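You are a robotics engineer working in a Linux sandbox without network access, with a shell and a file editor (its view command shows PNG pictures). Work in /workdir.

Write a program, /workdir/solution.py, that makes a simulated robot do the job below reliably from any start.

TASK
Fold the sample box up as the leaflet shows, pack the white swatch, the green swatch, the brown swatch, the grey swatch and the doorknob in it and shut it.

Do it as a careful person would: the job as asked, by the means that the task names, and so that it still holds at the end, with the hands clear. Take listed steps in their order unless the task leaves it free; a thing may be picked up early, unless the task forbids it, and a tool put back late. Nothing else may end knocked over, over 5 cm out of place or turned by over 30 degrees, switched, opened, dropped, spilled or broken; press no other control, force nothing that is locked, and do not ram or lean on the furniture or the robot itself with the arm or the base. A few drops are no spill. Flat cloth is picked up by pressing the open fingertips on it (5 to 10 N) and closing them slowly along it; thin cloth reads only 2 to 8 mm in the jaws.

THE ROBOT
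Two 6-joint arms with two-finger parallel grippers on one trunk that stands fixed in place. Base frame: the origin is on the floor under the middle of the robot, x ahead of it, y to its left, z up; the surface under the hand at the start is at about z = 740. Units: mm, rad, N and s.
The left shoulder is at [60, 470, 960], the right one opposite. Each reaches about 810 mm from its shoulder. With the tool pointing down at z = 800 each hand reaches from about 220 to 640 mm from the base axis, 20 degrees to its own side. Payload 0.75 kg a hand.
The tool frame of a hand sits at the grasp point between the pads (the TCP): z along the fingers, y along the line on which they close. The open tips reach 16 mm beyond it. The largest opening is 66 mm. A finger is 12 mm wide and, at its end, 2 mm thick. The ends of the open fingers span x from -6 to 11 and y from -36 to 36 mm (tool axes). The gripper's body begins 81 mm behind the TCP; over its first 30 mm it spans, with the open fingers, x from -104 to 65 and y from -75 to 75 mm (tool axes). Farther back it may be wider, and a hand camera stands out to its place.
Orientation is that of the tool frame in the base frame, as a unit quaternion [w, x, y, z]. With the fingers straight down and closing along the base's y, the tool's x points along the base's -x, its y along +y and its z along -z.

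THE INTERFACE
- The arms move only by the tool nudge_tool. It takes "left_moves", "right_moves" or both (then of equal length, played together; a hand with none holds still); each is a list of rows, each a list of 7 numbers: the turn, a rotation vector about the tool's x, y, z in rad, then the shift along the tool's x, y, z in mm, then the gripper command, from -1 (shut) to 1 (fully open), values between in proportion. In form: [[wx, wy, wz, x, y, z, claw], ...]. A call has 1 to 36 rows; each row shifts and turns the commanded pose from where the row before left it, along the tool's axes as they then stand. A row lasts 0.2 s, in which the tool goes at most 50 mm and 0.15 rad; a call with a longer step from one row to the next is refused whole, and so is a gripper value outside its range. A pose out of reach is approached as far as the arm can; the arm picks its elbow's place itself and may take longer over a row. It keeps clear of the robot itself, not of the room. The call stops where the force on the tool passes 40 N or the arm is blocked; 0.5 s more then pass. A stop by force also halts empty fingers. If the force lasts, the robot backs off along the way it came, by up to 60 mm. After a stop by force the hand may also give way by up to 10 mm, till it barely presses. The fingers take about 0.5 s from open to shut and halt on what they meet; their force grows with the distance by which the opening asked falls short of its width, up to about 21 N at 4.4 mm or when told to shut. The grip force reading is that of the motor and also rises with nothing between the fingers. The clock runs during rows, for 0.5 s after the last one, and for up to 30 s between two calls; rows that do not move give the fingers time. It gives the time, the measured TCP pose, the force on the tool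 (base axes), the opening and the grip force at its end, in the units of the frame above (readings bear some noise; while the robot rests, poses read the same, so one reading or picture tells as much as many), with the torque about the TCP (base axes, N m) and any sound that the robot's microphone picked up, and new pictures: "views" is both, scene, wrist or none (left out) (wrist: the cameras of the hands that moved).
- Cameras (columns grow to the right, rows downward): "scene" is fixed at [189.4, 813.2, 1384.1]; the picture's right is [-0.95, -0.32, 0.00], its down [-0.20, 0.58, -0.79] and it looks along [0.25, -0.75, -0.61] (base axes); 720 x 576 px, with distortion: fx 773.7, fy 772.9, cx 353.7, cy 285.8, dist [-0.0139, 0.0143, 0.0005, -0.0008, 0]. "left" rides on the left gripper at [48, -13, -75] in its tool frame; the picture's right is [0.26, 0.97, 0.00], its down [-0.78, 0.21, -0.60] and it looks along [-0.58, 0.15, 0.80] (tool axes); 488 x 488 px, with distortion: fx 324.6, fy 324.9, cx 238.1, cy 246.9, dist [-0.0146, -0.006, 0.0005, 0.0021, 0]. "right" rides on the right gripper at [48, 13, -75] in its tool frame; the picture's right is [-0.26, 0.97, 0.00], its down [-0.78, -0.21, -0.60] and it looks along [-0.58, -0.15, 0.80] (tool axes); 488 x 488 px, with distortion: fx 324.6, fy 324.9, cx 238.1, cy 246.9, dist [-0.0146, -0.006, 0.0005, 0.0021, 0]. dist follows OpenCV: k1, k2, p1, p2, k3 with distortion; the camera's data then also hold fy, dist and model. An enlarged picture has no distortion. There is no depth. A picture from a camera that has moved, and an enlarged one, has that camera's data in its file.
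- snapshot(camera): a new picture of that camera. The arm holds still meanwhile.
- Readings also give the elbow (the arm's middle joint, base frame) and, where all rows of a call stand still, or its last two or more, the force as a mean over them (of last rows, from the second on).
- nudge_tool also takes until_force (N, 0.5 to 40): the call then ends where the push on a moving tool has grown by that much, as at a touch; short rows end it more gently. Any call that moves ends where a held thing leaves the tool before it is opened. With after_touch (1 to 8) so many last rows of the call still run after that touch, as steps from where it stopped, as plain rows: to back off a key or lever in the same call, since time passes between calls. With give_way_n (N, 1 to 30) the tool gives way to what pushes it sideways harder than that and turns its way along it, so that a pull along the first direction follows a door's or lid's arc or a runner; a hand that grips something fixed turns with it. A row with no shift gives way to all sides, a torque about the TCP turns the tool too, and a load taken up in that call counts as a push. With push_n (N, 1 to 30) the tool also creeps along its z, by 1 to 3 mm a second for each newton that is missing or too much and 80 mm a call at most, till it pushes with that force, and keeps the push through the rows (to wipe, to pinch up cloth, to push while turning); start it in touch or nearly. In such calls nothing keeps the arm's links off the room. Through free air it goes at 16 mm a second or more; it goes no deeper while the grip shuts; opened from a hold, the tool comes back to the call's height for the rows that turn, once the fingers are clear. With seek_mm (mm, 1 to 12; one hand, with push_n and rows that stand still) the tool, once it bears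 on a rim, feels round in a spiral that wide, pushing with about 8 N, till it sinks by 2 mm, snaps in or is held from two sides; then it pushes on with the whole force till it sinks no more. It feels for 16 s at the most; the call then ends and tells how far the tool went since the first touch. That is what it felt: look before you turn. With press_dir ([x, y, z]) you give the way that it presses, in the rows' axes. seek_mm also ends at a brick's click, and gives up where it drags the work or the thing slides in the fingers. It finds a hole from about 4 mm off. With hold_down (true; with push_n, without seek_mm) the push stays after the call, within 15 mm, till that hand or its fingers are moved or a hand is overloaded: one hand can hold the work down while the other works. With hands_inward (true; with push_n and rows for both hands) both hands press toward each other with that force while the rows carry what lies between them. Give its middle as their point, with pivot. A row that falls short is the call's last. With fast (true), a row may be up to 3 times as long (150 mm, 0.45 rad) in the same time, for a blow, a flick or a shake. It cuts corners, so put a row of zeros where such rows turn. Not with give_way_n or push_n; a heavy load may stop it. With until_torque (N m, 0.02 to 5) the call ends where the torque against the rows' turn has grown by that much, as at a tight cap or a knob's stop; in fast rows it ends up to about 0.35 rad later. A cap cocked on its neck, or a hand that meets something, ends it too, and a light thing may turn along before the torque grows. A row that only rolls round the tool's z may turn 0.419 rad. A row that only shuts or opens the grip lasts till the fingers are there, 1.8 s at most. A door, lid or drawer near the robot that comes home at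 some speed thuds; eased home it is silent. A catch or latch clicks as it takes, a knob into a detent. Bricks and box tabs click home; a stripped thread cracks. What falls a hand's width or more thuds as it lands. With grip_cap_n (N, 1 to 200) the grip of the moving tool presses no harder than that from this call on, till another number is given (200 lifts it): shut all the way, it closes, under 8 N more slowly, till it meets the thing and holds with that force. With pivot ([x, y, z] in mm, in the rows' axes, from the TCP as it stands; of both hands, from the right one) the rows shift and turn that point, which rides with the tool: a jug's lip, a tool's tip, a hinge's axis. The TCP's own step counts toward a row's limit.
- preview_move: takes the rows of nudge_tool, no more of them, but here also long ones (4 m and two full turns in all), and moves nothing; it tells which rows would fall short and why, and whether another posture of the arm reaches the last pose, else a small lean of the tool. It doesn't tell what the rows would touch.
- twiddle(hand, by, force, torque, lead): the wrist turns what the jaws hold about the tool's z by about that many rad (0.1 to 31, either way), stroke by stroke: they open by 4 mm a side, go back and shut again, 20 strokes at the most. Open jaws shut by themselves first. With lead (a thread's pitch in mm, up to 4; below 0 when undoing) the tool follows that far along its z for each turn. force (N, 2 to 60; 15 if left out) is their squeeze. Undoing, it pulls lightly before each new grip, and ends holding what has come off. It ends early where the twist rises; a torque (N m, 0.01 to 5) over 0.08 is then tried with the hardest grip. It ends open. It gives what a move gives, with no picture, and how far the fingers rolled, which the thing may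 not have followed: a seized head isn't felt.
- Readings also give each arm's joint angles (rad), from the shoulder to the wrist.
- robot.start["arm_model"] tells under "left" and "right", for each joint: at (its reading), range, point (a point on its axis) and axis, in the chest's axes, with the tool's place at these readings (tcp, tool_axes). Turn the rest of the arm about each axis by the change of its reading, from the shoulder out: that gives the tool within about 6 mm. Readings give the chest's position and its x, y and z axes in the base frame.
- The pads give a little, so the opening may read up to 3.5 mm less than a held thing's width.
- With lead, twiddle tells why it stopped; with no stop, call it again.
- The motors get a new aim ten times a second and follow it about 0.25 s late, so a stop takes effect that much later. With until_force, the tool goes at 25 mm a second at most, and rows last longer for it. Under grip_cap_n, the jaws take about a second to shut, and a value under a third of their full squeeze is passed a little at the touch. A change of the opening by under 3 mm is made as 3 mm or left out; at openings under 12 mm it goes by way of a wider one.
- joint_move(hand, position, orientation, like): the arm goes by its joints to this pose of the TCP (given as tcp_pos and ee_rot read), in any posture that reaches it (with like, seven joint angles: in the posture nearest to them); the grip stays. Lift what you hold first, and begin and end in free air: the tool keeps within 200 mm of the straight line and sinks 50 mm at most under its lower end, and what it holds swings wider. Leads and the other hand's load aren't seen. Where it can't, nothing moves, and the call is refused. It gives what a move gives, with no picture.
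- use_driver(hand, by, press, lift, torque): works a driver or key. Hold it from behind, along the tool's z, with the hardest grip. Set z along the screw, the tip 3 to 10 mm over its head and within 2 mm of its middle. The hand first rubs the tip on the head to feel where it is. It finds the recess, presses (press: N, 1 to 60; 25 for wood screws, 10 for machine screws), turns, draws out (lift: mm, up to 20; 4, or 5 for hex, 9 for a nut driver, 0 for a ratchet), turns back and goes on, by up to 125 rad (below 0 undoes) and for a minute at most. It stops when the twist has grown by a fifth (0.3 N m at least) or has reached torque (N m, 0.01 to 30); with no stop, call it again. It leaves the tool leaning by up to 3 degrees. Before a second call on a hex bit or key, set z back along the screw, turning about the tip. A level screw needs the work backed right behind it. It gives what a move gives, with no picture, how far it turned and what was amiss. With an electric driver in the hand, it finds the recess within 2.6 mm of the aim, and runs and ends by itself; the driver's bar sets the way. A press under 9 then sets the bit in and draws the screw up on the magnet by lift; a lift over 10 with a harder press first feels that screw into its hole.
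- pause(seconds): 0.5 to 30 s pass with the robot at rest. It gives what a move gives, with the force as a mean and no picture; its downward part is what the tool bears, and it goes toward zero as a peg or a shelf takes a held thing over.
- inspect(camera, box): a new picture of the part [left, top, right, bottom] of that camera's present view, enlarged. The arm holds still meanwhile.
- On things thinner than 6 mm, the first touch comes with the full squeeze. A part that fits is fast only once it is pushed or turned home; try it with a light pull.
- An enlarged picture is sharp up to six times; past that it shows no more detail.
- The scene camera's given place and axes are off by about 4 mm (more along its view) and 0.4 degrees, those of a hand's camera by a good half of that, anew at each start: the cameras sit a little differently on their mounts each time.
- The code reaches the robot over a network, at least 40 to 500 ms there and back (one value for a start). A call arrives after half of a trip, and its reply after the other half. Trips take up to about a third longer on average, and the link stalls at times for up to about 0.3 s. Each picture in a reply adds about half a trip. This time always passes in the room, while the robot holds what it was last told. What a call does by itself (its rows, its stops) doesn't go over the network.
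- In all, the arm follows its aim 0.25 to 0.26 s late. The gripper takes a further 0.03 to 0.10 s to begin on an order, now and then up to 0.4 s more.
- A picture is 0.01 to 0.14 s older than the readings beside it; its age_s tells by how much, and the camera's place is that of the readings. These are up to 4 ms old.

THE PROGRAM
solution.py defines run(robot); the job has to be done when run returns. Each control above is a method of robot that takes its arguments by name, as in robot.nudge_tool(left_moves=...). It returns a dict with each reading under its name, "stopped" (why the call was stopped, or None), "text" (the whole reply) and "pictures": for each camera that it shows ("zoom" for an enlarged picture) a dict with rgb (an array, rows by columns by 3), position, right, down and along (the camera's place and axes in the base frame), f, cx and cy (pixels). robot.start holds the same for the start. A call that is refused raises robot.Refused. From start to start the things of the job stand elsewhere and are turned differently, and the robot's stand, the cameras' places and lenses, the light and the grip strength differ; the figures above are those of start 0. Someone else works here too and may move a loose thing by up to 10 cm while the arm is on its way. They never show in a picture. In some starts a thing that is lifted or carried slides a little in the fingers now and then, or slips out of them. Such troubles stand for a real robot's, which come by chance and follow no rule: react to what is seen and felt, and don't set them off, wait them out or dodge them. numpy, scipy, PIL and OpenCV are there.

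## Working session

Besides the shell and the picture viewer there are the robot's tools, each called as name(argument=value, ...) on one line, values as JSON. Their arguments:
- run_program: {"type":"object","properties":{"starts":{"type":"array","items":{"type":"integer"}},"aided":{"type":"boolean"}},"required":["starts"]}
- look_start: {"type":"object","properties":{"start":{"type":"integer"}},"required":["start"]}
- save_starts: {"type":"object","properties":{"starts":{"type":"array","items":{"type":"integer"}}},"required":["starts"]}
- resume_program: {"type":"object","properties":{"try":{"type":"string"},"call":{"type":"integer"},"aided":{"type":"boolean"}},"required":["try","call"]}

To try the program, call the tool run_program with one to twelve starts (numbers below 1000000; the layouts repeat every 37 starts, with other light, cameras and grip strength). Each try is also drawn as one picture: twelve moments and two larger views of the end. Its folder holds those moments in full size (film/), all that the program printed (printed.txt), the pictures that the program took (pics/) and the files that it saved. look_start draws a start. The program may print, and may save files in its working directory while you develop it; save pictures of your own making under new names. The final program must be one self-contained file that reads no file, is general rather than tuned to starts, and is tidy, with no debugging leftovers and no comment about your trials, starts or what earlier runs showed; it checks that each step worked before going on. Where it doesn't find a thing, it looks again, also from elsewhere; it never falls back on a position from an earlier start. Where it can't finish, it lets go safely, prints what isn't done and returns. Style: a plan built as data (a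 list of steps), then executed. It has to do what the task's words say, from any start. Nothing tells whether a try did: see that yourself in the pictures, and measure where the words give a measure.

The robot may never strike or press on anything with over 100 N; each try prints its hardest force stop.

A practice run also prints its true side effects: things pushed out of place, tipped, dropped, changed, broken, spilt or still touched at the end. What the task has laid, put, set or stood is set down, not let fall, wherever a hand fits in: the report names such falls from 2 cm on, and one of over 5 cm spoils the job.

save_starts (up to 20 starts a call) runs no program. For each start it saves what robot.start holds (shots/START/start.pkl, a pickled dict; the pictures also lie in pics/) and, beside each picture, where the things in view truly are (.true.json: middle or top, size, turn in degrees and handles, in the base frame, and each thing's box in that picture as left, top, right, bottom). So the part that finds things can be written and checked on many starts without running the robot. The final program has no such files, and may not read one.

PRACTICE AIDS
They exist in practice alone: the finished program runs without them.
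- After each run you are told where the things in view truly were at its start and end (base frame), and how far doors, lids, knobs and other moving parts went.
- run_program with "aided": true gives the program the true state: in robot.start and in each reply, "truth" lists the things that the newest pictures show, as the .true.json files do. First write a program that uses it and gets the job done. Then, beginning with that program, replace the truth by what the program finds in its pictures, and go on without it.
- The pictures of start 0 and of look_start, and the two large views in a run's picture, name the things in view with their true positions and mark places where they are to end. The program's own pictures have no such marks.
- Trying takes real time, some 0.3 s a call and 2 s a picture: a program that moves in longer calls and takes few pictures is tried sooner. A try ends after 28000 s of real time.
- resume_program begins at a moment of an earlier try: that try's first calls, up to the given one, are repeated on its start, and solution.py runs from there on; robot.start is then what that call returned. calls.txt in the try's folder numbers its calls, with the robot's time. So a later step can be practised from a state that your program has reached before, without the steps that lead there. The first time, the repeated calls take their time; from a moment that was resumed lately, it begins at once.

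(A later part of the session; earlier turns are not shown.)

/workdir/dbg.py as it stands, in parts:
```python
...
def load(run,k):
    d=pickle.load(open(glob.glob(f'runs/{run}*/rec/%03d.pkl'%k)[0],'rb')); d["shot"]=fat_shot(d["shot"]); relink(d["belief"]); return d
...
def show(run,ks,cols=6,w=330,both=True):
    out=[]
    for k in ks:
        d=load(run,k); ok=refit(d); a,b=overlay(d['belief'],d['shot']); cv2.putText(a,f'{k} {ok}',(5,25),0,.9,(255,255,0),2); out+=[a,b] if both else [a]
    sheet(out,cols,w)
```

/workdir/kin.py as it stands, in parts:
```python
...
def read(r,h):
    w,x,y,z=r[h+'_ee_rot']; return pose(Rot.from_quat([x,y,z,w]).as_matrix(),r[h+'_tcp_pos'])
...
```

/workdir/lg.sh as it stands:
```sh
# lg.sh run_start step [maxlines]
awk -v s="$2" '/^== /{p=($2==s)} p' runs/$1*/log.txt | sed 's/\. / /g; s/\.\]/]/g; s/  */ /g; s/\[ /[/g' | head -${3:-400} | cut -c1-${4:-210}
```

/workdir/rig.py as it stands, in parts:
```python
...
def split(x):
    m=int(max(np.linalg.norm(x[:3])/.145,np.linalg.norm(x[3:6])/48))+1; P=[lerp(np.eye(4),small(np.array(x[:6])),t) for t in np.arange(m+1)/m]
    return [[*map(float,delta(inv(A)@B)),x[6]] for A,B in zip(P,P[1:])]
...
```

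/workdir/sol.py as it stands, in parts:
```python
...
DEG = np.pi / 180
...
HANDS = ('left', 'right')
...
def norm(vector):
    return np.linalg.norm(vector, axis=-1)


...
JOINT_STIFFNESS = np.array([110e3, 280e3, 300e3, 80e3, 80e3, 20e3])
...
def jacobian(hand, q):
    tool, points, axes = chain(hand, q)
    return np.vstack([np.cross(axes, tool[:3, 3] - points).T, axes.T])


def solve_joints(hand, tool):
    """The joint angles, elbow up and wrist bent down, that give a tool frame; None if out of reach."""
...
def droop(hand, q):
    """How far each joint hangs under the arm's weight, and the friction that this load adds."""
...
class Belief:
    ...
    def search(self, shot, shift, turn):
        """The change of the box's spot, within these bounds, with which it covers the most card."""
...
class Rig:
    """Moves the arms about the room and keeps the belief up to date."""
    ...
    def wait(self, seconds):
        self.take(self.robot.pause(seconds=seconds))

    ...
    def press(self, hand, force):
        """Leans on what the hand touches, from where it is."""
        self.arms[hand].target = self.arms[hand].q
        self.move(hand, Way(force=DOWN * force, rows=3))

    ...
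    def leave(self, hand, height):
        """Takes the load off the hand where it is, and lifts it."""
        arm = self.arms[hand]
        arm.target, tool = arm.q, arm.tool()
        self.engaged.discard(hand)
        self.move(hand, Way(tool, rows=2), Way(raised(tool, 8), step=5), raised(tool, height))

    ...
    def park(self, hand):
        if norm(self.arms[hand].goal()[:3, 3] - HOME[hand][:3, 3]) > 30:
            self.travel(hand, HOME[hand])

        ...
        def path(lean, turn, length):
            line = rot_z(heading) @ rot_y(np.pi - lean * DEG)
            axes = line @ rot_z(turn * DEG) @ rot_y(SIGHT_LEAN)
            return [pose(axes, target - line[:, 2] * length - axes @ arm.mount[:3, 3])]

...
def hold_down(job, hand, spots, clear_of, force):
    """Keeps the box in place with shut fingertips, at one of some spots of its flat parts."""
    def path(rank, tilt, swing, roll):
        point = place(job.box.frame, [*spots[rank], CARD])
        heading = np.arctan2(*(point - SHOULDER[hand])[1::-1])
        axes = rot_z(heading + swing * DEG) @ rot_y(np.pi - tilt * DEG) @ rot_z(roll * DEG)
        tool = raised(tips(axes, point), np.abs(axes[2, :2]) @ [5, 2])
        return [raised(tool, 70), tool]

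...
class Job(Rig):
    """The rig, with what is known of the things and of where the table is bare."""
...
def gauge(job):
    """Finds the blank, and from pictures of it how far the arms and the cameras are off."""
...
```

View /tmp/a.png

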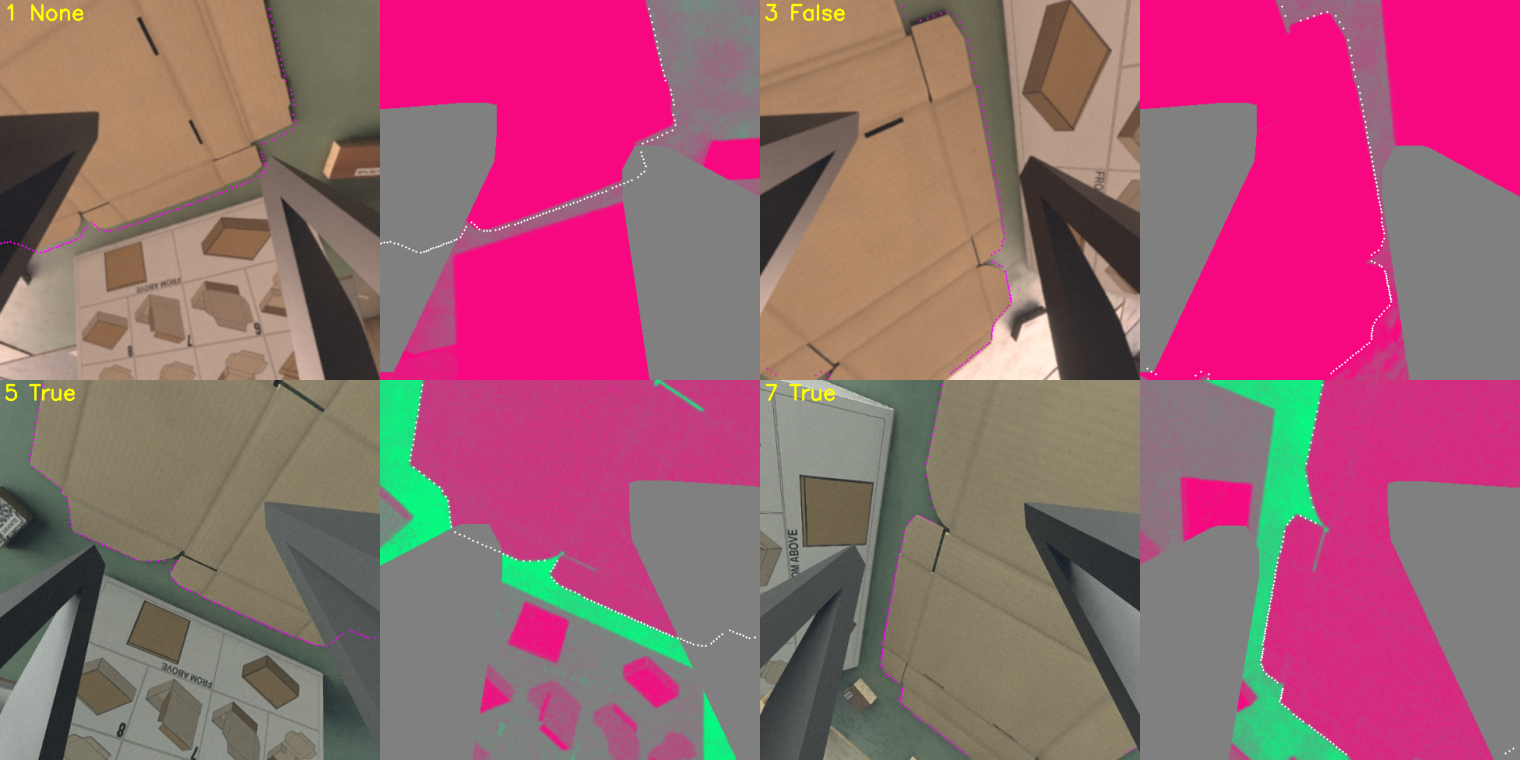

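```bash
cd /workdir && bash lg.sh 068_start107 1 70 170 | grep -v "choice\|travel" | head -36; echo; bash lg.sh 068_start102 8 60 200 | head -45
```

```text
== 1 see that the white swatch is out of the way t48 c21 box(388,37,9,t0) 
 things#18 s grey s0.19 d[-2.4 4.9] y-0; brown s0.21 d[-6.3 1 ] y2; doork s0.25 d[-3.1 2.6]; green s0.16 d[-16.3 -16.6] y-2
 things#19 r grey s0.18 d[-3 0.1] y0; doork s0.25 d[-3.1 0.3]
 things#20 l brown s0.21 d[-7.7 3 ] y0; grey s0.25 d[343 792.7] y-86; green s0.15 d[-11.3 -0.3] y-1
 things#21 l grey s0.25 d[344 794] y-85; green s0.20 d[-8.8 5.2] y1
 things#22 r grey s0.18 d[-2.9 -0.1] y-0
 things#23 l grey s0.25 d[342.7 793.4] y-86; green s0.20 d[-8.7 5.1] y1
 things#24 r grey s0.18 d[-2.7 1 ] y0
 things#25 l grey s0.25 d[344 794.4] y-86; green s0.19 d[-8.9 4.1] y-1
 things#26 r 
 things#27 l grey s0.25 d[344 793.4] y-86; green s0.20 d[-7.7 5.2] y0
 things#28 r 
 things#29 l brown s0.22 d[-7.4 3.3] y0
 things#30 r grey s0.17 d[-3.4 1.7] y-0; doork s0.25 d[-3.9 1.3]
 things#31 l brown s0.23 d[-6.4 3.7] y0
 things#32 r 
 things#33 l 
 things#34 r grey s0.20 d[-3.4 0.1] y-1
 things#35 l 
 things#36 r 
 things#37 l grey s0.25 d[345 794.7] y-85
 things#38 r 
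 things#39 l brown s0.24 d[-7.3 2 ] y0
 things#40 r grey s0.12 d[333.1 784.5] y-0

== 8 raise the far side wall t248 c120 box(423,37,-11,t0) nS=75
 choice slide:1269<bring_box:1288 r (0, 'near side', -60, 0, -1) c2
 travel:1067<park:1071 l c121 tip[-200 304 223] e[0 0 -2] w63.9 f[7 -4 1] 
 travel:1067<approach:1160 r c122 tip[-119 -59 83] e[-7 1 -2] w43.4 f[-5 -11 1] 
 see#39 r ok n105 w1 [-4.9 0.8 -0.7] 
 pinch:1225<slide:1273 r c124 tip[-113 -61 28] e[-1 -1 3] w43.4 f[1 2 3] 
 pinch:1226<slide:1273 r c125 tip[-113 -62 23] e[-0 -2 -1] w2.0 f[-3 -8 3] box(422,38,-12,t0) nS=75 
 slide:1275<bring_box:1288 r c126 tip[-108 -71 26] e[3 -0 0] w2.0 f[4 12 -4] box(401,70,10,t1) nS=75 
 slide:1277<bring_box:1288 r c127 tip[-111 -62 84] e[2 -2 -1] w32.8 f[-1 -1 -5] box(401,70,10,t0) nS=75 
 see#40 r ok n66 w2 [-5.1 -1.5 -0.5] 
 choice choose_crease:1407<crease_flap:1412 l (-60, 0, -1) c4
 travel:1067<park:1071 r c129 tip[-180 -423 225] e[2 -3 0] w32.8 f[6 3 1] 
 travel:1067<approach:1160 l c130 tip[132 57 50] e[1 -3 -0] w63.9 f[-15 9 2] 
 see#41 l ok n29 w0 [-0.7 -1.6 -0.8] 
 stroke:1368<crease_flap:1421 l c132 tip[135 61 18] e[4 1 4] w63.9 f[-1 0 2] 
 land:981<stroke:1369 l c133 tip[134 62 18] e[3 2 3] w63.9 f[6 -4 -5] 
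 land:982<stroke:1369 l c134 tip[134 62 3] e[3 2 3] w64.1 f[1 -0 7] 
 press:978<land:983 l c135 tip[133 62 3] e[-0 0 0] w63.5 f[-1 -0 10] 
 press:978<land:985 l c136 tip[133 62 3] e[-0 0 0] w63.4 f[4 -3 18] 
 stroke:1382<crease_flap:1421 l c137 tip[129 62 4] e[0 0 0] w55.1 f[12 -8 10] 
 stroke:1383<crease_flap:1421 l c138 tip[120 65 13] e[-7 3 -1] w46.3 f[8 -4 20] box(397,70,11,t0) nS=75 
 wait 3 c139 w46.1 32.8 
 stroke:1388<crease_flap:1421 l c140 tip[125 66 6] e[-1 4 0] w65.7 f[-9 5 9] box(394,69,11,t0) nS=75 
 leave:992<stroke:1389 l c141 tip[126 66 34] e[1 1 6] w66.1 f[1 -1 -4] box(393,69,11,t0) nS=75 
 see#42 l ok n26 w0 [-1.7 -2.6 -0.2] fS 7/0~4
 stroke:1368<crease_flap:1421 l c143 tip[128 62 22] e[-2 2 1] w66.1 f[-13 8 2] 
 land:981<stroke:1369 l c144 tip[129 61 19] e[-2 1 3] w66.1 f[2 -2 3] 
 land:982<stroke:1369 l c145 tip[128 63 4] e[-2 3 3] w66.1 f[-14 8 8] box(394,69,11,t0) nS=75 
 press:978<land:983 l c146 tip[127 65 4] e[-2 2 0] w65.5 f[-1 0 9] box(393,70,11,t0) nS=75 
 press:978<land:985 l c147 tip[126 66 4] e[-1 1 0] w65.5 f[2 -1 17] box(392,70,12,t0) nS=75 
 stroke:1382<crease_flap:1421 l c148 tip[124 67 4] e[-1 1 -0] w62.8 f[13 -9 9] box(391,70,12,t0) nS=75 
 stroke:1383<crease_flap:1421 l c149 tip[109 70 21] e[-7 4 -2] w51.5 f[2 1 19] box(388,71,12,t0) nS=75 
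 wait 3 c150 w51.1 32.8 
 stroke:1388<crease_flap:1421 l c151 tip[121 70 7] e[2 4 0] w65.5 f[-5 4 9] box(387,70,13,t0) nS=75 
 leave:992<stroke:1389 l c152 tip[121 72 47] e[0 3 4] w66.1 f[-1 0 -6] box(386,71,13,t0) nS=75 
 see#43 l ok n26 w0 [-1.1 -6.3 -0.8] fS 30/0~6
 stroke:1368<crease_flap:1421 l c154 tip[121 63 43] e[-1 3 1] w66.1 f[-10 8 2] 
 land:981<stroke:1369 l c155 tip[121 63 20] e[-1 3 3] w66.1 f[2 -2 3] 
 land:982<stroke:1369 l c156 tip[122 61 6] e[-1 1 3] w66.1 f[-10 9 11] box(387,70,13,t0) nS=75 
 press:978<land:983 l c157 tip[122 61 5] e[0 -0 -0] w65.9 f[6 -4 13] 
 press:978<land:985 l c158 tip[122 61 5] e[0 0 -0] w65.9 f[-2 1 22] 
 stroke:1382<crease_flap:1421 l c159 tip[118 61 5] e[-2 0 -0] w57.4 f[7 -4 15] 
 stroke:1383<crease_flap:1421 l c160 tip[94 61 10] e[-3 0 -2] w15.5 f[4 -0 20] box(389,70,12,t0) nS=75 
 wait 1 c161 w15.1 32.8 
 stroke:1388<crease_flap:1421 l c162 tip[120 61 7] e[2 -0 0] w65.5 f[-7 5 11] box(386,70,12,t0) nS=75 
```

```bash
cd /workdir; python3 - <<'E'
from dbg import *
show('068_start102',[41,42,43,44],cols=4,w=380)
E
```

```text
(no output)
```

View /tmp/a.png

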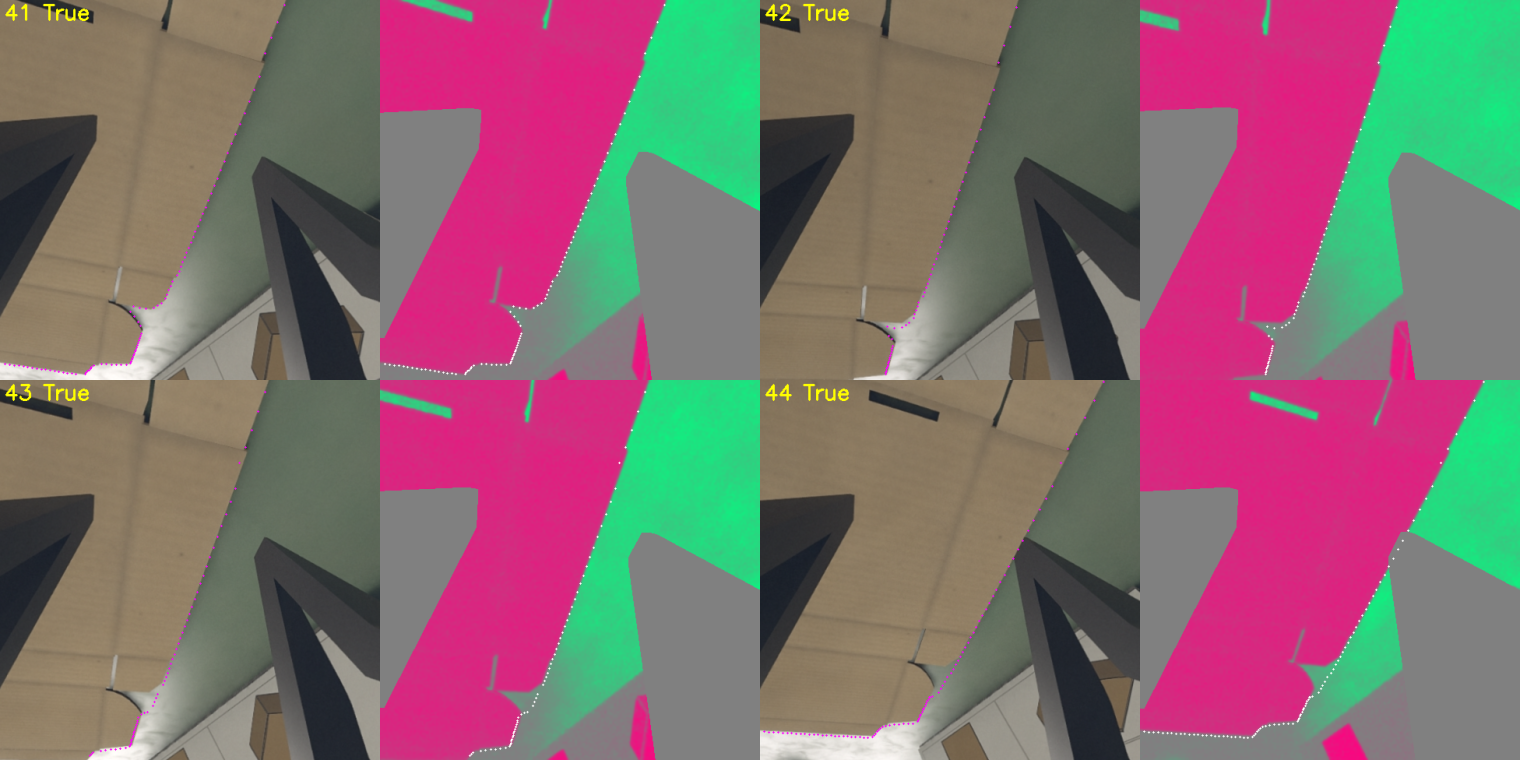

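```bash
cd /workdir && cat > strokes.py <<'E'
import re,sys,glob
KEY={'first side':('nS','fS'),'near side':('nS',),'far side':('fS',),'top':('T','I'),'far wing':('fW',),'near wing':('nW',),'tuck':('LF',)}
for d in sorted(sum([glob.glob('runs/'+a+'*') for a in sys.argv[1:]],[])):
    st={}; keys=None; out=[]; L=open(d+'/log.txt').read().split('\n'); box=None; n=0
    def val(): return '+'.join('%d'%st.get(k,0) for k in keys if st.get(k,0) or len(keys)==1) or '0'
    for i,l in enumerate(L):
        m=re.search(r'box\(([^)]*)\)(.*)',l)
        if m:
            new={k:int(v) for k,v in re.findall(r'(\w+)=(-?\d+)',m.group(2))}; st=new if l.startswith('==') else {**{k:v for k,v in st.items() if not keys or k not in keys},**new}
        if l.startswith('== '):
            keys=next((v for k,v in KEY.items() if k in l and 'lock' not in l),None); n=0
        if not keys: continue
        if 'choice choose_crease' in l and 'crease_flap' in l: out.append('\n   %s %s:'%(keys[0] if len(keys)==1 else '/'.join(keys),re.search(r'crease_flap:\d+ (.*) c',l).group(1).replace(' ','')))
        if re.match(r'\s+wait',l) and 'stroke' in L[i-1]:
            w1=re.search(r' w([\d.]+)',L[i-2] if 'stroke' in L[i-2] else L[i-1]).group(1); w2=re.search(r' w([\d.]+)',L[i-1]).group(1); e=re.search(r'e\[\s*(-?\d+)\.\s*(-?\d+)',L[i-1]); n+=1
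            if n<7: out.append(' [w%.0f>%.0f e%s,%s %s'%(float(w1),float(w2),e.group(1),e.group(2),val()))
        if re.match(r'\s+leave:\d+<stroke',l) and n<7: out.append('>%s]'%val())
        if l.startswith('!!!'): out.append(' !!'+l.split(': ')[1][:22])
    print(d[5:],''.join(out))
E
python3 strokes.py 068_start10[0-6] 068_start109 068_start11 | cut -c1-190
```

```text
068_start100 
   nS/fS r(-72,-18,1): [w58>57 e-0,-0 24>8] [w58>53 e1,-0 59>31] [w61>18 e2,1 125>68] !!the right arm cannot f
   nS/fS r(-72,-24,1): [w59>28 e-1,-1 137>80]
   fS l(-60,0,-1): [w58>56 e-0,0 25>9] [w60>54 e-3,1 59>31] [w59>42 e12,-0 84>47] [w57>26 e-1,-1 122>65] [w61>28 e4,1 127>74]
   T/I l(-15,0,1): [w61>57 e1,1 33+16>14+2] [w58>53 e1,-1 47+18>23+5] [w58>50 e1,-1 59+18>31+7] [w56>20 e2,-3 106+16>58+8]
   fW r(250,0,1): [w50>49 e0,-1 22>7] [w57>51 e-3,-1 57>29] [w59>20 e-3,0 124>68] [w55>12 e7,0 158>92] [w40>11 e2,-1 162>96]
   nW r(-250,0,1): [w51>50 e-1,-0 24>8] [w61>54 e0,1 58>30] [w60>21 e2,2 125>60] [w59>10 e-4,1 163>96]
   LF r(15,0,-1): [w53>51 e0,-1 24>8] [w58>52 e1,-0 57>30] [w58>20 e1,2 127>68]
068_start101 
   nS/fS r(60,0,1): [w60>50 e-4,0 0>0] [w60>51 e-3,0 0>0] [w58>58 e0,-0 24>8] [w61>55 e0,0 57>29] [w17>17 e4,1 119>67] [w60>26 e2,2 134>79]
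   nS l(72,0,-1): [w57>56 e-0,0 24>8] [w58>53 e1,0 57>29] [w15>15 e-3,-0 118>65] [w60>24 e-4,-1 132>76]
   T/I l(-15,0,1): [w58>55 e-0,1 33+15>14] [w59>55 e-1,-0 48+14>23] [w57>51 e-0,-1 59+12>31] [w58>18 e0,1 109+10>60]
   fW r(250,0,1): [w53>44 e-4,0 0>0] [w52>51 e-2,-1 25>9] [w59>51 e-1,-0 58>30] [w60>20 e1,2 124>68] [w55>10 e4,0 162>95]
   nW r(-250,0,1): [w53>46 e3,-0 0>0] [w51>50 e1,-0 23>8] [w58>52 e1,1 57>29] [w59>20 e2,1 126>69] [w51>9 e-2,1 165>97]
   LF r(15,0,-1): [w53>51 e0,-2 23>8] [w58>51 e1,0 58>30] [w60>20 e2,2 127>69]
068_start102 
   nS/fS l(72,0,-1): [w59>57 e1,-1 24>8] [w57>53 e2,-1 57>30] [w59>16 e1,-2 121>67] [w58>26 e-5,-1 128>75]
   fS l(-60,0,-1): [w55>46 e-7,3 0>0] [w63>52 e-7,4 0>0] [w57>16 e-3,0 0>0] [w62>25 e3,0 0>0] [w61>27 e4,-1 0>0] [w57>28 e1,1 0>0] !!the far side does not 
   fS l(-40,0,-1): !!the far side does not 
   fS l(-60,0,-1):
068_start103 
   nS/fS l(-60,0,-1): [w57>56 e-1,1 24>8] [w59>53 e-3,1 58>30] [w59>42 e13,-0 83>49] [w61>22 e8,4 122>70] [w57>26 e3,0 132>77]
   nS l(72,0,-1): [w55>54 e-2,-0 24>8] [w57>53 e1,-1 57>29] [w17>17 e1,-2 123>68] [w58>26 e-1,-1 133>78]
   T/I l(-15,0,1): [w59>55 e1,1 17+34>5+14] [w57>50 e1,-2 13+58 !!the left hand met some
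   T/I l(-15,0,1): [w57>18 e1,-2 14+111>6+60]
068_start104 
   nS/fS l(72,12,1): [w59>57 e0,0 24>8] [w59>53 e-0,0 57>29] [w59>17 e0,-1 123>66] [w61>27 e-4,1 133>78]
   fS l(-60,0,-1): [w59>52 e-4,1 3>3] [w62>56 e-1,1 53>26] [w59>42 e16,-0 78>35] !!the left hand did not 
   fS l(-60,0,-1): [w57>22 e-1,0 123>67] [w57>26 e5,1 128>74]
   T/I l(-15,0,1): [w62>58 e0,-0 34+15>14] [w60>56 e0,0 49+14>24] !!the left hand met some
   T/I l(-15,0,1): [w59>20 e-0,-1 110+10>60]
   fW r(250,0,1): [w54>53 e-3,-0 24>8] [w61>52 e-1,-0 59>31] [w60>42 e-4,0 88>48] [w57>23 e0,1 129>70] [w54>11 e5,1 161>94]
   nW r(-250,0,1): [w52>50 e-0,-0 24>8] [w58>52 e-0,-1 56>29] [w59>21 e2,-1 126>70] [w51>9 e-3,-1 164>96]
   LF r(15,0,-1): [w51>50 e0,-2 23>8] [w58>51 e0,0 57>29] [w59>20 e-0,2 127>69]
068_start105 
   nS/fS l(-60,0,-1): [w53>52 e-1,2 21>6] [w61>53 e-0,1 54>28] [w60>19 e2,-1 119>65] [w61>27 e6,3 127>73]
   nS l(72,0,-1): [w60>52 e3,-0 0>0] [w58>50 e3,-0 4>4] [w57>56 e1,-1 24>8] [w57>52 e-0,-1 56>29] [w59>16 e-0,-2 123>68] [w58>26 e-1,-2 135>79]
   T/I l(-15,0,1): [w61>57 e-0,-0 24+26>8+10] [w60>52 e-0,-1 19+52>10+26] [w56>18 e0,0 23+104>11+56]
068_start106 
   nS/fS r(60,12,1): [w58>48 e-3,-1 0>0] [w58>57 e0,-1 23>8] [w58>51 e-0,-1 57>30] [w16>16 e3,1 120>66] [w62>28 e1,-0 133>77]
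   nS l(72,0,-1): [w59>58 e1,0 25>9] [w58>53 e1,-0 58>30] [w60>16 e-1,-1 123>68] [w58>25 e-1,-0 135>79]
   T/I l(-15,0,1): [w60>57 e0,-1 34+15>14] [w60>56 e-1,-1 50+13>24] [w57>51 e-0,-1 61+12>32] [w58>17 e0,-0 105+10>57]
   fW r(250,0,1): [w52>43 e-6,-1 4>4] [w61>54 e-3,-1 54>27] [w60>43 e-3,0 86>47] [w60>24 e-2,-0 129>71] [w53>11 e5,-0 159>93]
   nW r(-250,0,1): [w46>44 e-5,0 0>0] [w46>43 e-2,1 0>0] [w49>48 e-1,1 22>7] [w58>52 e-0,0 55>28] [w58>20 e1,1 124>68] [w52>10 e-2,0 164>97]
   LF r(15,0,-1): [w51>50 e0,-1 23>8] [w59>52 e1,1 58>30] [w59>20 e1,0 124>69]
068_start109 
   nS/fS l(-40,0,-1): [w58>57 e-0,0 24>8] [w58>52 e-1,0 57>29] [w17>17 e6,0 113>63] [w60>26 e5,-0 128>74]
   nS l(72,0,-1): [w54>50 e-3,0 0>0] [w60>49 e0,0 0>0] [w54>54 e-2,-0 22>7] [w56>52 e1,-0 56>28] [w60>16 e1,-1 123>68] [w58>26 e-3,-1 132>76]
   T/I l(-15,0,1): [w61>56 e1,0 34+15>14] [w60>56 e1,-1 48+14>24] [w58>51 e1,-0 59+12>31] [w60>18 e0,-2 116+6>63]
   fW r(250,0,1): [w53>51 e-2,-1 23>8] [w58>50 e-3,-2 56>29] [w21>21 e-0,0 106>60] [w57>10 e9,-3 149>87] [w40>10 e4,-1 161>95]
   nW r(-250,0,1): [w50>45 e0,0 3>3] [w53>51 e-1,0 25>9] [w58>51 e1,1 58>31] [w60>22 e2,1 125>69] [w51>9 e-2,1 164>97]
   LF r(15,0,-1): [w53>51 e-0,0 24>8] [w57>51 e-0,0 57>30] [w60>20 e1,0 124>68]
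068_start110 
   nS/fS r(-72,-6,1): [w61>56 e-1,0 24>8] [w57>52 e1,1 56>29] [w59>16 e1,2 124>68] !!the right arm cannot f
   nS/fS l(72,12,-1): [w60>27 e-2,-1 134>79]
   fS l(-60,0,-1): [w58>56 e-0,2 23>8] [w60>52 e-0,1 56>29] [w18>18 e4,1 114>64] [w56>27 e5,2 125>73]
   T/I l(-15,0,1): [w60>56 e0,1 23+27>8+10] [w59>52 e1,-1 18+52>9+25] [w57>17 e1,-1 22+105>10+57]
068_start111 
   nS/fS l(72,0,-1): [w58>56 e0,-0 24>8] [w58>53 e1,0 58>30] [w59>17 e1,-0 123>67] !!the left arm cannot fo
   nS/fS r(-72,-6,-1): [w60>26 e-3,-0 134>78]
   fS l(-60,0,-1): [w60>58 e-1,0 24>8] [w59>53 e-1,-0 58>30] [w16>16 e-1,-1 124>69] [w59>28 e4,-0 131>75]
   T/I l(-15,0,1): [w60>57 e0,-1 34+15>14] [w59>55 e0,-1 49+14>24] [w59>52 e0,-1 61+12>32] [w57>20 e0,-1 109+10>58]
   fW r(250,0,1): [w52>51 e-2,-0 24>9] [w62>54 e-3,-1 59>31] [w61>22 e-1,1 125>68] [w54>11 e5,0 161>95]
   nW r(-250,0,1): [w50>49 e-2,0 22>7] [w58>51 e1,0 56>29] [w59>20 e1,1 124>66] [w51>9 e-0,1 165>97]
   LF r(15,0,-1): [w52>51 e0,0 24>8] [w58>52 e0,1 58>30] [w60>21 e1,3 128>70]
```

```bash
cd /workdir && cat > st.sh <<'E'
# st.sh run step from_pattern maxlines : compact step log
bash lg.sh $1 $2 2000 400 | awk -v f="$3" '$0~f{p=1} p' | grep -v "choice\|press:978" | sed -E 's/<(roll_front|carry_out):[0-9]+//; s/ [nf]BE=[0-9]+//g; s/,t0\)/)/; s/the commanded pose is now the measured one//; s/stopped in //' | head -${4:-60} | cut -c1-170
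E
bash st.sh 068_start100 14 squeeze_tabs 22; echo; bash st.sh 068_start104 14 squeeze_tabs 22; grep -n "F=4[0-9]" runs/068_start100/log.txt | awk -F: '$1>420' | head -2 | cut -c1-200; for s in 100 101 104 106 109 111; do echo $s $(grep -c click runs/068_start$s/log.txt) $(grep "^== 15" runs/068_start$s/log.txt | grep -o "F=.*"); done
```

```text
 squeeze_tabs:1608 l c386 tip[45 80 14] e[5 1 8] w28.1 f[-10 13 12] box(397,33,1) nS=90 fS=90 nFE=90 fFE=90 F=90 T=98 I=56 
 squeeze_tabs:1613 l c387 tip[45 87 15] e[5 5 1] w12.2 f[7 -4 -9] box(397,33,1) nS=88 fS=88 nFE=90 fFE=90 F=90 T=70 I=104 
 wait 3 c388 w8.3 0.0 box(397,33,1) nS=88 fS=88 nFE=90 fFE=90 F=90 T=71 I=109
 squeeze_tabs:1618 l c389 tip[44 89 15] e[4 1 2] w8.3 f[4 -4 9] 
 roll_front:1654 l c390 tip[44 85 21] e[4 -3 9] w40.3 f[-2 1 -6] box(397,33,1) nS=88 fS=88 nFE=90 fFE=90 F=90 T=70 I=109 
 leave:992 l c391 tip[46 83 107] e[2 -1 6] w40.3 f[-1 1 -5] 
 see#84 l ok n23 w0 [-8 2.7 -0.4] T 90/70~2 I 90/109~2
 roll_front:1664 l c393 tip[40 87 86] e[0 -1 6] w0.0 f[2 -2 3] box(397,33,1) nS=88 fS=88 nFE=90 fFE=90 F=90 T=70 I=108 
 land:981 l c394 tip[42 88 74] e[2 -0 4] w0.0 f[-0 -0 3] 
 land:982 l c395 tip[39 90 56] e[-1 2 2] w0.0 f[-9 8 7] 
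 wait 3 c398 w0.0 0.0 
 leave:992 l c399 tip[41 90 128] e[3 -1 2] w0.0 f[0 0 -6] 
 leave:992 r c400 tip[19 -18 92] e[-1 -0 5] w0.0 f[1 3 -5] 
 see#85 l none n13 w0 [-8 2.7 -0.4] T 90/70~2 I 90/108~2
 travel:1067<park:1071 r c402 tip[-108 -410 226] e[-1 1 2] w0.0 f[6 3 1] 
 travel:1067<view:1117 l c403 tip[-16 46 210] e[1 -1 5] w66.0 f[-1 0 -6] 
 see#86 l ok n93 w0 [-8.2 3.1 0.1] fBE 94/91~4 T 90/70~4 I 90/108~4

 squeeze_tabs:1608 l c426 tip[43 79 10] e[3 0 4] w27.5 f[2 2 8] box(392,42,1) fS=90 nFE=90 fFE=90 F=90 T=98 I=58 
 squeeze_tabs:1613 l c427 tip[43 88 11] e[3 6 1] w8.1 f[9 -6 -9] box(392,42,1) fS=88 nFE=90 fFE=90 F=90 T=71 I=109 
 wait 3 c428 w8.1 0.0 
 squeeze_tabs:1618 l c429 tip[44 88 11] e[4 0 3] w8.1 f[1 -2 12] 
 roll_front:1654 l c430 tip[44 84 16] e[4 -4 8] w40.0 f[4 -3 -5] box(392,42,1) fS=88 nFE=90 fFE=90 F=90 T=70 I=109 
 leave:992 l c431 tip[45 82 105] e[2 -2 9] w40.0 f[-0 -1 -5] box(392,42,1) nS=88 fS=88 fFE=90 F=90 T=70 I=109 
 see#91 l ok n25 w0 [-0.8 -1.1 -0.7] fBE 96/91~6 T 90/70~2 I 90/109~2
 roll_front:1664 l c433 tip[41 86 86] e[1 -2 5] w0.0 f[-1 -1 3] box(392,42,1) nS=88 fS=88 fFE=90 F=90 T=70 I=108 
 land:981 l c434 tip[41 87 75] e[1 -1 5] w0.0 f[0 -1 2] 
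 land:982 l c435 tip[38 90 56] e[-2 2 1] w0.0 f[-5 4 6] box(392,42,1) fS=88 nFE=90 fFE=90 F=90 T=70 I=108 
 wait 3 c438 w0.0 0.0 
 leave:992 l c439 tip[40 90 128] e[1 -0 2] w0.0 f[0 -0 -5] box(392,42,1) nS=88 fS=88 fFE=90 F=90 T=70 I=108 
 leave:992 r c440 tip[17 -19 88] e[-1 0 1] w0.0 f[0 -2 -6] 
 see#92 l ok n25 w0 [-0.4 -1.3 -0.6] fBE 96/91~6 T 90/70~2 I 90/108~2
688:   carry:1957<pack:2038 l c609 tip[44. 30. 19.] e[-3.  0. -1.] w48.9 f[ 0. -1.  2.] box(411,-24,0,t0) nS=81 fS=80 nFE=76 fFE=76 fBE=91 F=42 T=52 I=58 B=34 white(452,13,761 y-180.0 t1)
689:   carry:1958<pack:2038 l c610 tip[49. 27. 11.] e[ 1. -3.  3.] w48.9 f[-5.  7.  4.] box(411,-23,0,t0) nS=81 fS=80 nFE=76 fFE=76 fBE=91 F=41 T=52 I=58 B=35 white(457,10,753 y-179.0 t1)
100 0 F=90 T=70 I=108
101 1 F=89 T=86 I=94
104 0 F=90 T=70 I=108
106 1 F=90 T=83 I=97
109 1 F=89 T=86 I=94
111 1 F=89 T=91 I=89
```

```bash
cd /workdir; head -c 600 runs/068_start100/calls.txt; ls runs/068_start100; grep -n "press:978" runs/068_start100/log.txt | sed -n '60,200p' | grep -B1 -A1 "c39[67]" | cut -c1-150; bash st.sh 068_start105 14 "stand_front" 24
```

```text
1 0.2 s snapshot
2 3.9 s nudge_tool
3 4.1 s snapshot
4 8.6 s nudge_tool
5 8.9 s snapshot
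6 15.8 s nudge_tool
7 16.1 s snapshot
8 20.1 s nudge_tool
9 20.4 s snapshot
10 24.0 s nudge_tool
11 26.2 s nudge_tool
12 26.4 s snapshot
13 30.9 s nudge_tool
14 31.2 s snapshot
15 38.7 s nudge_tool
16 40.5 s nudge_tool
17 40.8 s snapshot
18 45.7 s nudge_tool
19 46.0 s snapshot
20 49.3 s nudge_tool
21 50.8 s snapshot
22 57.1 s nudge_tool
23 57.4 s snapshot
24 59.8 s nudge_tool
25 60.1 s snapshot
26 62.2 s nudge_tool
27 62.5 s snapshot
28 71.2 s nudge_tool
29 71.4 s snapshot
30 73.4 s nudge_tool
31 73.7 s sncalls.txt
film
film.png
log.txt
pics
printed.txt
rec
sol_used.py
solution.py
state
 stand_front:1583 l c348 tip[38 116 38] e[-2 -0 -1] w65.9 f[-6 3 5] 
 stand_front:1585 l c349 tip[36 80 76] e[-4 -3 4] w65.9 f[-6 6 3] box(393,45,1) fS=85 nFE=87 fFE=88 F=81 T=11 I=53 
 stand_front:1587 l c350 tip[37 71 77] e[-3 -4 5] w65.9 f[-9 11 4] box(393,45,1) fS=85 nFE=95 fFE=95 F=91 T=10 I=53 
 wait 2 c351 w65.9 47.5 box(393,45,1) fS=85 nFE=95 fFE=97 F=91 T=10 I=53
 wait 3 c352 w65.9 47.5 box(393,45,1) fS=85 nFE=95 fFE=99 F=91 T=10 I=53
 follow:1601 l c353 tip[36 73 52] e[-4 -2 -2] w46.4 f[-4 6 7] box(393,45,1) nS=77 fS=85 nFE=96 fFE=94 F=91 T=11 I=69 
 hold:1503 r c354 tip[91 -19 13] e[-1 -5 -0] w44.1 f[6 2 21] box(393,45,1) nS=77 fS=89 nFE=96 fFE=90 F=90 T=13 I=72 
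 wait 3 c355 w46.2 43.9 box(393,45,1) nS=78 fS=89 nFE=96 fFE=90 F=90 T=14 I=73
 release:1510 r c356 tip[99 -19 16] e[-4 -5 -0] w65.9 f[-8 -8 7] box(391,43,1) nS=78 fS=78 nFE=91 fFE=91 F=90 T=13 I=78 
 leave:992<release:1511 r c357 tip[100 -23 98] e[1 -4 3] w65.9 f[0 1 -6] box(391,43,1) nS=78 fS=78 nFE=90 fFE=90 F=89 T=14 I=78 
 travel:1067<approach:1160 r c358 tip[-105 -37 78] e[-1 -2 2] w65.9 f[7 13 -3] box(391,43,1) nS=78 fS=78 nFE=90 fFE=90 F=89 T=14 I=78 
 see#78 r ok n24 w0 [-0.9 2 -0.1] fS 89/78~4 nFE 100/90~5 F 86/89~5 T 73/14~5 I 3/78~4
 travel:1067<approach:1166 r c360 tip[-105 -35 77] e[-0 0 0] w65.9 f[6 14 -3] 
 land:981<__init__:1492 r c361 tip[-104 -36 21] e[0 -1 0] w65.9 f[-1 0 2] 
 land:982<__init__:1492 r c362 tip[-103 -35 8] e[2 -0 2] w65.9 f[-0 -2 8] 
 hold:1503 r c365 tip[-91 -35 7] e[-2 0 0] w39.0 f[-2 1 19] box(390,43,0) nS=89 fS=78 nFE=90 fFE=89 F=88 T=15 I=78 
 ! stop: row 14 (left hand): the force on the tool passed its limit at 40 N (the readings are from after the
 follow:1601 l c367 tip[40 72 41] e[0 1 -0] w37.8 f[6 -4 0] box(391,42,0) nS=90 fS=82 nFE=90 fFE=90 F=89 T=18 I=103 
!!! Trying to raise the front wall and lock it over the ears: the left hand met something hard move:968<follow:1601<carry_out:2115 c367
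 let_go:1181 l c368 tip[40 71 47] e[-0 -0 6] w57.6 f[8 -6 -3] box(391,42,0) nS=90 fS=81 nFE=90 fFE=89 F=88 T=17 I=92 
 let_go:1182 l c369 tip[39 72 110] e[-1 -2 9] w57.6 f[0 -0 -5] box(391,42,0) nS=90 fS=74 nFE=87 fFE=78 F=52 T=11 I=59 
 let_go:1184 l c370 tip[39 75 169] e[-1 1 8] w57.6 f[-0 1 -6] box(391,43,0) nS=90 nFE=87 fFE=78 F=52 T=11 I=59 
 let_go:1181 r c371 tip[-94 -32 8] e[-4 3 2] w58.9 f[-1 -0 -3] box(396,45,0) nS=80 nFE=79 fFE=78 F=51 T=11 I=59 
 let_go:1182 r c372 tip[-84 -34 65] e[-0 0 -1] w58.9 f[0 2 -4] 
```

```bash
cd /workdir && cat > t20.py <<'E'
"""does the wrench reading tell the command?"""
import harness,sol,pickle
from sol import *
D=[]
def go(robot):
    take0=Rig.take
    def take(s,reply):
        take0(s,reply)
        for h,a in s.arms.items(): D.append(dict(h=h,q=a.q.copy(),sent=a.sent.copy(),cmd=a.command.copy(),bias=a.bias.copy(),f=reply[h+'_ft_force'],m=reply[h+'_moment'],force=a.force.copy(),stop=reply['stopped']))
    Rig.take=take
    job=Job(robot); gauge(job)
    for h,spots in (('left',[(0,60),(60,150),(-60,20)]),('right',[(0,-200),(60,-100),(-60,-40)])):
        for sp in spots:
            hold_down(job,h,[sp],(),10)
            for f in (20,30,15): job.press(h,f)
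            job.wait(1); job.leave(h,60)
        job.park(h)
    pickle.dump(D,open('D.pkl','wb'))
E
cat > solution.py <<'E'
import sys; sys.path.insert(0,'/workdir')
from t20 import go
def run(robot): go(robot)
E
```

```text
(no output)
```

run_program(starts=[100,104], aided=true)

```text
start 100: the program ran to its end; ended at 158 s after 82 calls; force stops 0; side effects: none; picture: runs/069_start100/film.png
truly, at the start (base frame, mm): sample box middle [470.0, 2.0, 741.0], turned 177.0 degrees; white swatch middle [401.0, 412.0, 749.0], turned 4.0 degrees; sample box inside top [470.0, 1.0, 743.0], turned 177.0 degrees; green swatch middle [537.0, 314.0, 749.0], turned 179.0 degrees; brown swatch middle [669.0, 314.0, 749.0], turned -28.0 degrees; grey swatch middle [565.0, -524.0, 749.0], turned 175.0 degrees; doorknob middle [631.0, -397.0, 751.0], turned 133.0 degrees; sample box right back ear middle [332.0, -107.0, 741.0], turned to 0.0 degrees (shut 90.0, open 0.0); sample box right front ear middle [345.0, 127.0, 741.0], turned to -0.0 degrees (shut 90.0, open 0.0); sample box right lid wing middle [335.0, -223.0, 741.0], turned to 0.0 degrees (shut 90.0, open 0.0); sample box right side middle [338.0, 10.0, 741.0], turned to 0.0 degrees (shut 90.0, open 0.0); sample box back wall middle [464.0, -115.0, 741.0], turned to -0.0 degrees (shut 90.0, open 0.0); sample box inner wall middle [480.0, 177.0, 741.0], turned to -0.0 degrees (shut 90.0, open 0.0); sample box wall top middle [479.0, 148.0, 741.0], turned to -0.0 degrees (shut 90.0, open 0.0); sample box front wall middle [477.0, 120.0, 741.0], turned to -0.0 degrees (shut 90.0, open 0.0); sample box lid middle [457.0, -226.0, 741.0], turned to 0.0 degrees (shut 90.0, open 0.0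)
truly, at the end (base frame, mm): sample box middle [473.0, 2.0, 742.0], turned 176.0 degrees; white swatch middle [401.0, 412.0, 749.0], turned 4.0 degrees; sample box inside top [473.0, 0.0, 743.0], turned 176.0 degrees; brown swatch middle [669.0, 314.0, 749.0], turned -28.0 degrees; grey swatch middle [565.0, -524.0, 749.0], turned 175.0 degrees; doorknob middle [631.0, -397.0, 751.0], turned 133.0 degrees; sample box right lid wing middle [337.0, -223.0, 742.0], turned to 0.0 degrees (shut 90.0, open 0.0); sample box lid flap middle [452.0, -335.0, 742.0], turned to 0.0 degrees (shut 90.0, open 0.0); sample box lid middle [459.0, -227.0, 742.0], turned to -0.0 degrees (shut 90.0, open 0.0); sample box right front ear middle [349.0, 127.0, 742.0], turned to 0.0 degrees (shut 90.0, open 0.0); sample box right back ear middle [334.0, -107.0, 742.0], turned to 0.0 degrees (shut 90.0, open 0.0); sample box inner wall middle [484.0, 176.0, 742.0], turned to 0.3 degrees (shut 90.0, open 0.0); sample box wall top middle [482.0, 147.0, 742.0], turned to -0.2 degrees (shut 90.0, open 0.0); sample box back wall middle [466.0, -116.0, 742.0], turned to 0.0 degrees (shut 90.0, open 0.0); sample box left lid wing middle [580.0, -238.0, 742.0], turned to 0.0 degrees (shut 90.0, open 0.0); sample box front wall middle [481.0, 119.0, 742.0], turned to 0.0 degrees (shut 90.0, open 0.0)
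truly, parts that move: sample box right back ear turns from 90 (shut) to 0 (open) degrees: 0 at the start, 0 to 0 on the way, 0 at the end; sample box right front ear turns from 90 (shut) to 0 (open) degrees: -0 at the start, -0 to -0 on the way, 0 at the end; sample box right lid wing turns from 90 (shut) to 0 (open) degrees: 0 at the start, 0 to 0 on the way, 0 at the end; sample box right side turns from 90 (shut) to 0 (open) degrees: 0 at the start, 0 to 0 on the way, 0 at the end; sample box back wall turns from 90 (shut) to 0 (open) degrees: -0 at the start, -0 to -0 on the way, 0 at the end; sample box inner wall turns from 90 (shut) to 0 (open) degrees: -0 at the start, -0 to 0.3 on the way, 0.3 at the end; sample box wall top turns from 90 (shut) to 0 (open) degrees: -0 at the start, -0.3 to -0 on the way, -0.2 at the end; sample box front wall turns from 90 (shut) to 0 (open) degrees: -0 at the start, -0 to -0 on the way, 0 at the end

start 104: the program ran to its end; ended at 142 s after 82 calls; force stops 0; side effects: none; picture: runs/069_start104/film.png
truly, at the start (base frame, mm): sample box middle [448.0, -37.0, 741.0], turned -160.0 degrees; white swatch middle [361.0, 353.0, 749.0], turned 9.0 degrees; sample box inside top [449.0, -39.0, 743.0], turned -160.0 degrees; green swatch middle [527.0, 242.0, 749.0], turned -61.0 degrees; brown swatch middle [646.0, 315.0, 749.0], turned 52.0 degrees; grey swatch middle [436.0, -438.0, 749.0], turned 150.0 degrees; doorknob middle [338.0, -450.0, 751.0], turned -80.0 degrees; sample box inner wall middle [389.0, 127.0, 741.0], turned to -0.0 degrees (shut 90.0, open 0.0); sample box wall top middle [398.0, 100.0, 741.0], turned to -0.0 degrees (shut 90.0, open 0.0); sample box front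 wall middle [408.0, 73.0, 741.0], turned to -0.0 degrees (shut 90.0, open 0.0); sample box right lid wing middle [413.0, -298.0, 741.0], turned to 0.0 degrees (shut 90.0, open 0.0); sample box right back ear middle [364.0, -192.0, 741.0], turned to 0.0 degrees (shut 90.0, open 0.0); sample box lid middle [526.0, -253.0, 741.0], turned to 0.0 degrees (shut 90.0, open 0.0); sample box back wall middle [488.0, -147.0, 741.0], turned to -0.0 degrees (shut 90.0, open 0.0); sample box left front ear middle [532.0, 118.0, 741.0], turned to -0.0 degrees (shut 90.0, open 0.0); sample box right front ear middle [284.0, 28.0, 741.0], turned to -0.0 degrees (shut 90.0, open 0.0)
truly, at the end (base frame, mm): sample box middle [451.0, -38.0, 742.0], turned -160.0 degrees; white swatch middle [361.0, 353.0, 749.0], turned 9.0 degrees; sample box inside top [451.0, -40.0, 743.0], turned -160.0 degrees; green swatch middle [527.0, 242.0, 749.0], turned -61.0 degrees; brown swatch middle [646.0, 315.0, 749.0], turned 52.0 degrees; grey swatch middle [436.0, -438.0, 749.0], turned 150.0 degrees; doorknob middle [338.0, -450.0, 751.0], turned -80.0 degrees; sample box right lid wing middle [415.0, -298.0, 742.0], turned to 0.0 degrees (shut 90.0, open 0.0); sample box right back ear middle [366.0, -193.0, 742.0], turned to 0.0 degrees (shut 90.0, open 0.0); sample box lid middle [529.0, -253.0, 742.0], turned to -0.0 degrees (shut 90.0, open 0.0); sample box inner wall middle [391.0, 126.0, 742.0], turned to 0.2 degrees (shut 90.0, open 0.0); sample box lid flap middle [565.0, -355.0, 742.0], turned to 0.0 degrees (shut 90.0, open 0.0); sample box right side middle [326.0, -83.0, 742.0], turned to 0.0 degrees (shut 90.0, open 0.0); sample box wall top middle [401.0, 99.0, 742.0], turned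 to -0.1 degrees (shut 90.0, open 0.0); sample box back wall middle [491.0, -148.0, 742.0], turned to 0.0 degrees (shut 90.0, open 0.0); sample box front wall middle [411.0, 72.0, 742.0], turned to 0.0 degrees (shut 90.0, open 0.0)
truly, parts that move: sample box inner wall turns from 90 (shut) to 0 (open) degrees: -0 at the start, -0 to 0.2 on the way, 0.2 at the end; sample box wall top turns from 90 (shut) to 0 (open) degrees: -0 at the start, -0.2 to -0 on the way, -0.1 at the end; sample box front wall turns from 90 (shut) to 0 (open) degrees: -0 at the start, -0 to -0 on the way, 0 at the end; sample box right lid wing turns from 90 (shut) to 0 (open) degrees: 0 at the start, 0 to 0 on the way, 0 at the end; sample box right back ear turns from 90 (shut) to 0 (open) degrees: 0 at the start, 0 to 0 on the way, 0 at the end; sample box lid turns from 90 (shut) to 0 (open) degrees: 0 at the start, 0 to 0 on the way, -0 at the end; sample box back wall turns from 90 (shut) to 0 (open) degrees: -0 at the start, -0 to -0 on the way, 0 at the end; sample box left front ear turns from 90 (shut) to 0 (open) degrees: -0 at the start, -0 to -0 on the way, 0 at the end
```

```bash
cd /workdir && cat > t21.py <<'E'
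from dbg import *
np.set_printoptions(precision=2,suppress=True)
for s in (100,104):
    D=pickle.load(open(f'runs/069_start{s}/D.pkl','rb'))
    for h in HANDS:
        E=[d for d in D if d['h']==h]; E=[d for d,p in zip(E[1:],E) if norm(d['q']-p['q'])>1e-3][6:]
        Y=np.array([solve_joints(h,d['cmd'])-d['q']-droop(h,d['q'])[0] for d in E])/DEG
        X=np.array([-jacobian(h,d['q']).T@np.r_[d['f'],np.array(d['m'])*1000]/JOINT_STIFFNESS for d in E])/DEG
        out=[]
        for j in range(6):
            A=np.c_[X[:,j],np.ones(len(X))]; c=np.linalg.lstsq(A,Y[:,j],rcond=None)[0]; out.append((*c,np.std(Y[:,j]-A@c),np.std(Y[:,j])))
        print(s,h,len(E)); print(np.array(out).T)
E
python3 t21.py
```

```text
100 left 36
[[0.27 1.22 1.   0.99 0.18 0.31]
 [0.05 0.02 0.26 0.05 0.24 0.09]
 [0.18 0.64 0.73 0.13 0.55 0.22]
 [0.18 1.46 0.96 0.2  0.59 0.22]]
100 right 38
[[ 0.49  1.37  1.12  0.74  0.15  1.29]
 [ 0.12 -0.04  0.1   0.   -0.01  0.04]
 [ 0.19  0.42  0.47  0.14  0.24  0.32]
 [ 0.21  1.31  0.69  0.18  0.27  0.41]]
104 left 35
[[ 0.47  1.2   1.23  1.25  0.22  0.82]
 [-0.04 -0.01  0.1   0.04  0.06 -0.  ]
 [ 0.15  0.54  0.48  0.16  0.41  0.21]
 [ 0.17  1.38  0.85  0.25  0.45  0.26]]
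104 right 31
[[ 0.54  1.23  1.19  1.11  0.19  0.67]
 [ 0.05  0.01  0.21 -0.09  0.03  0.04]
 [ 0.2   0.56  0.45  0.15  0.33  0.24]
 [ 0.23  1.38  0.83  0.25  0.37  0.28]]
```

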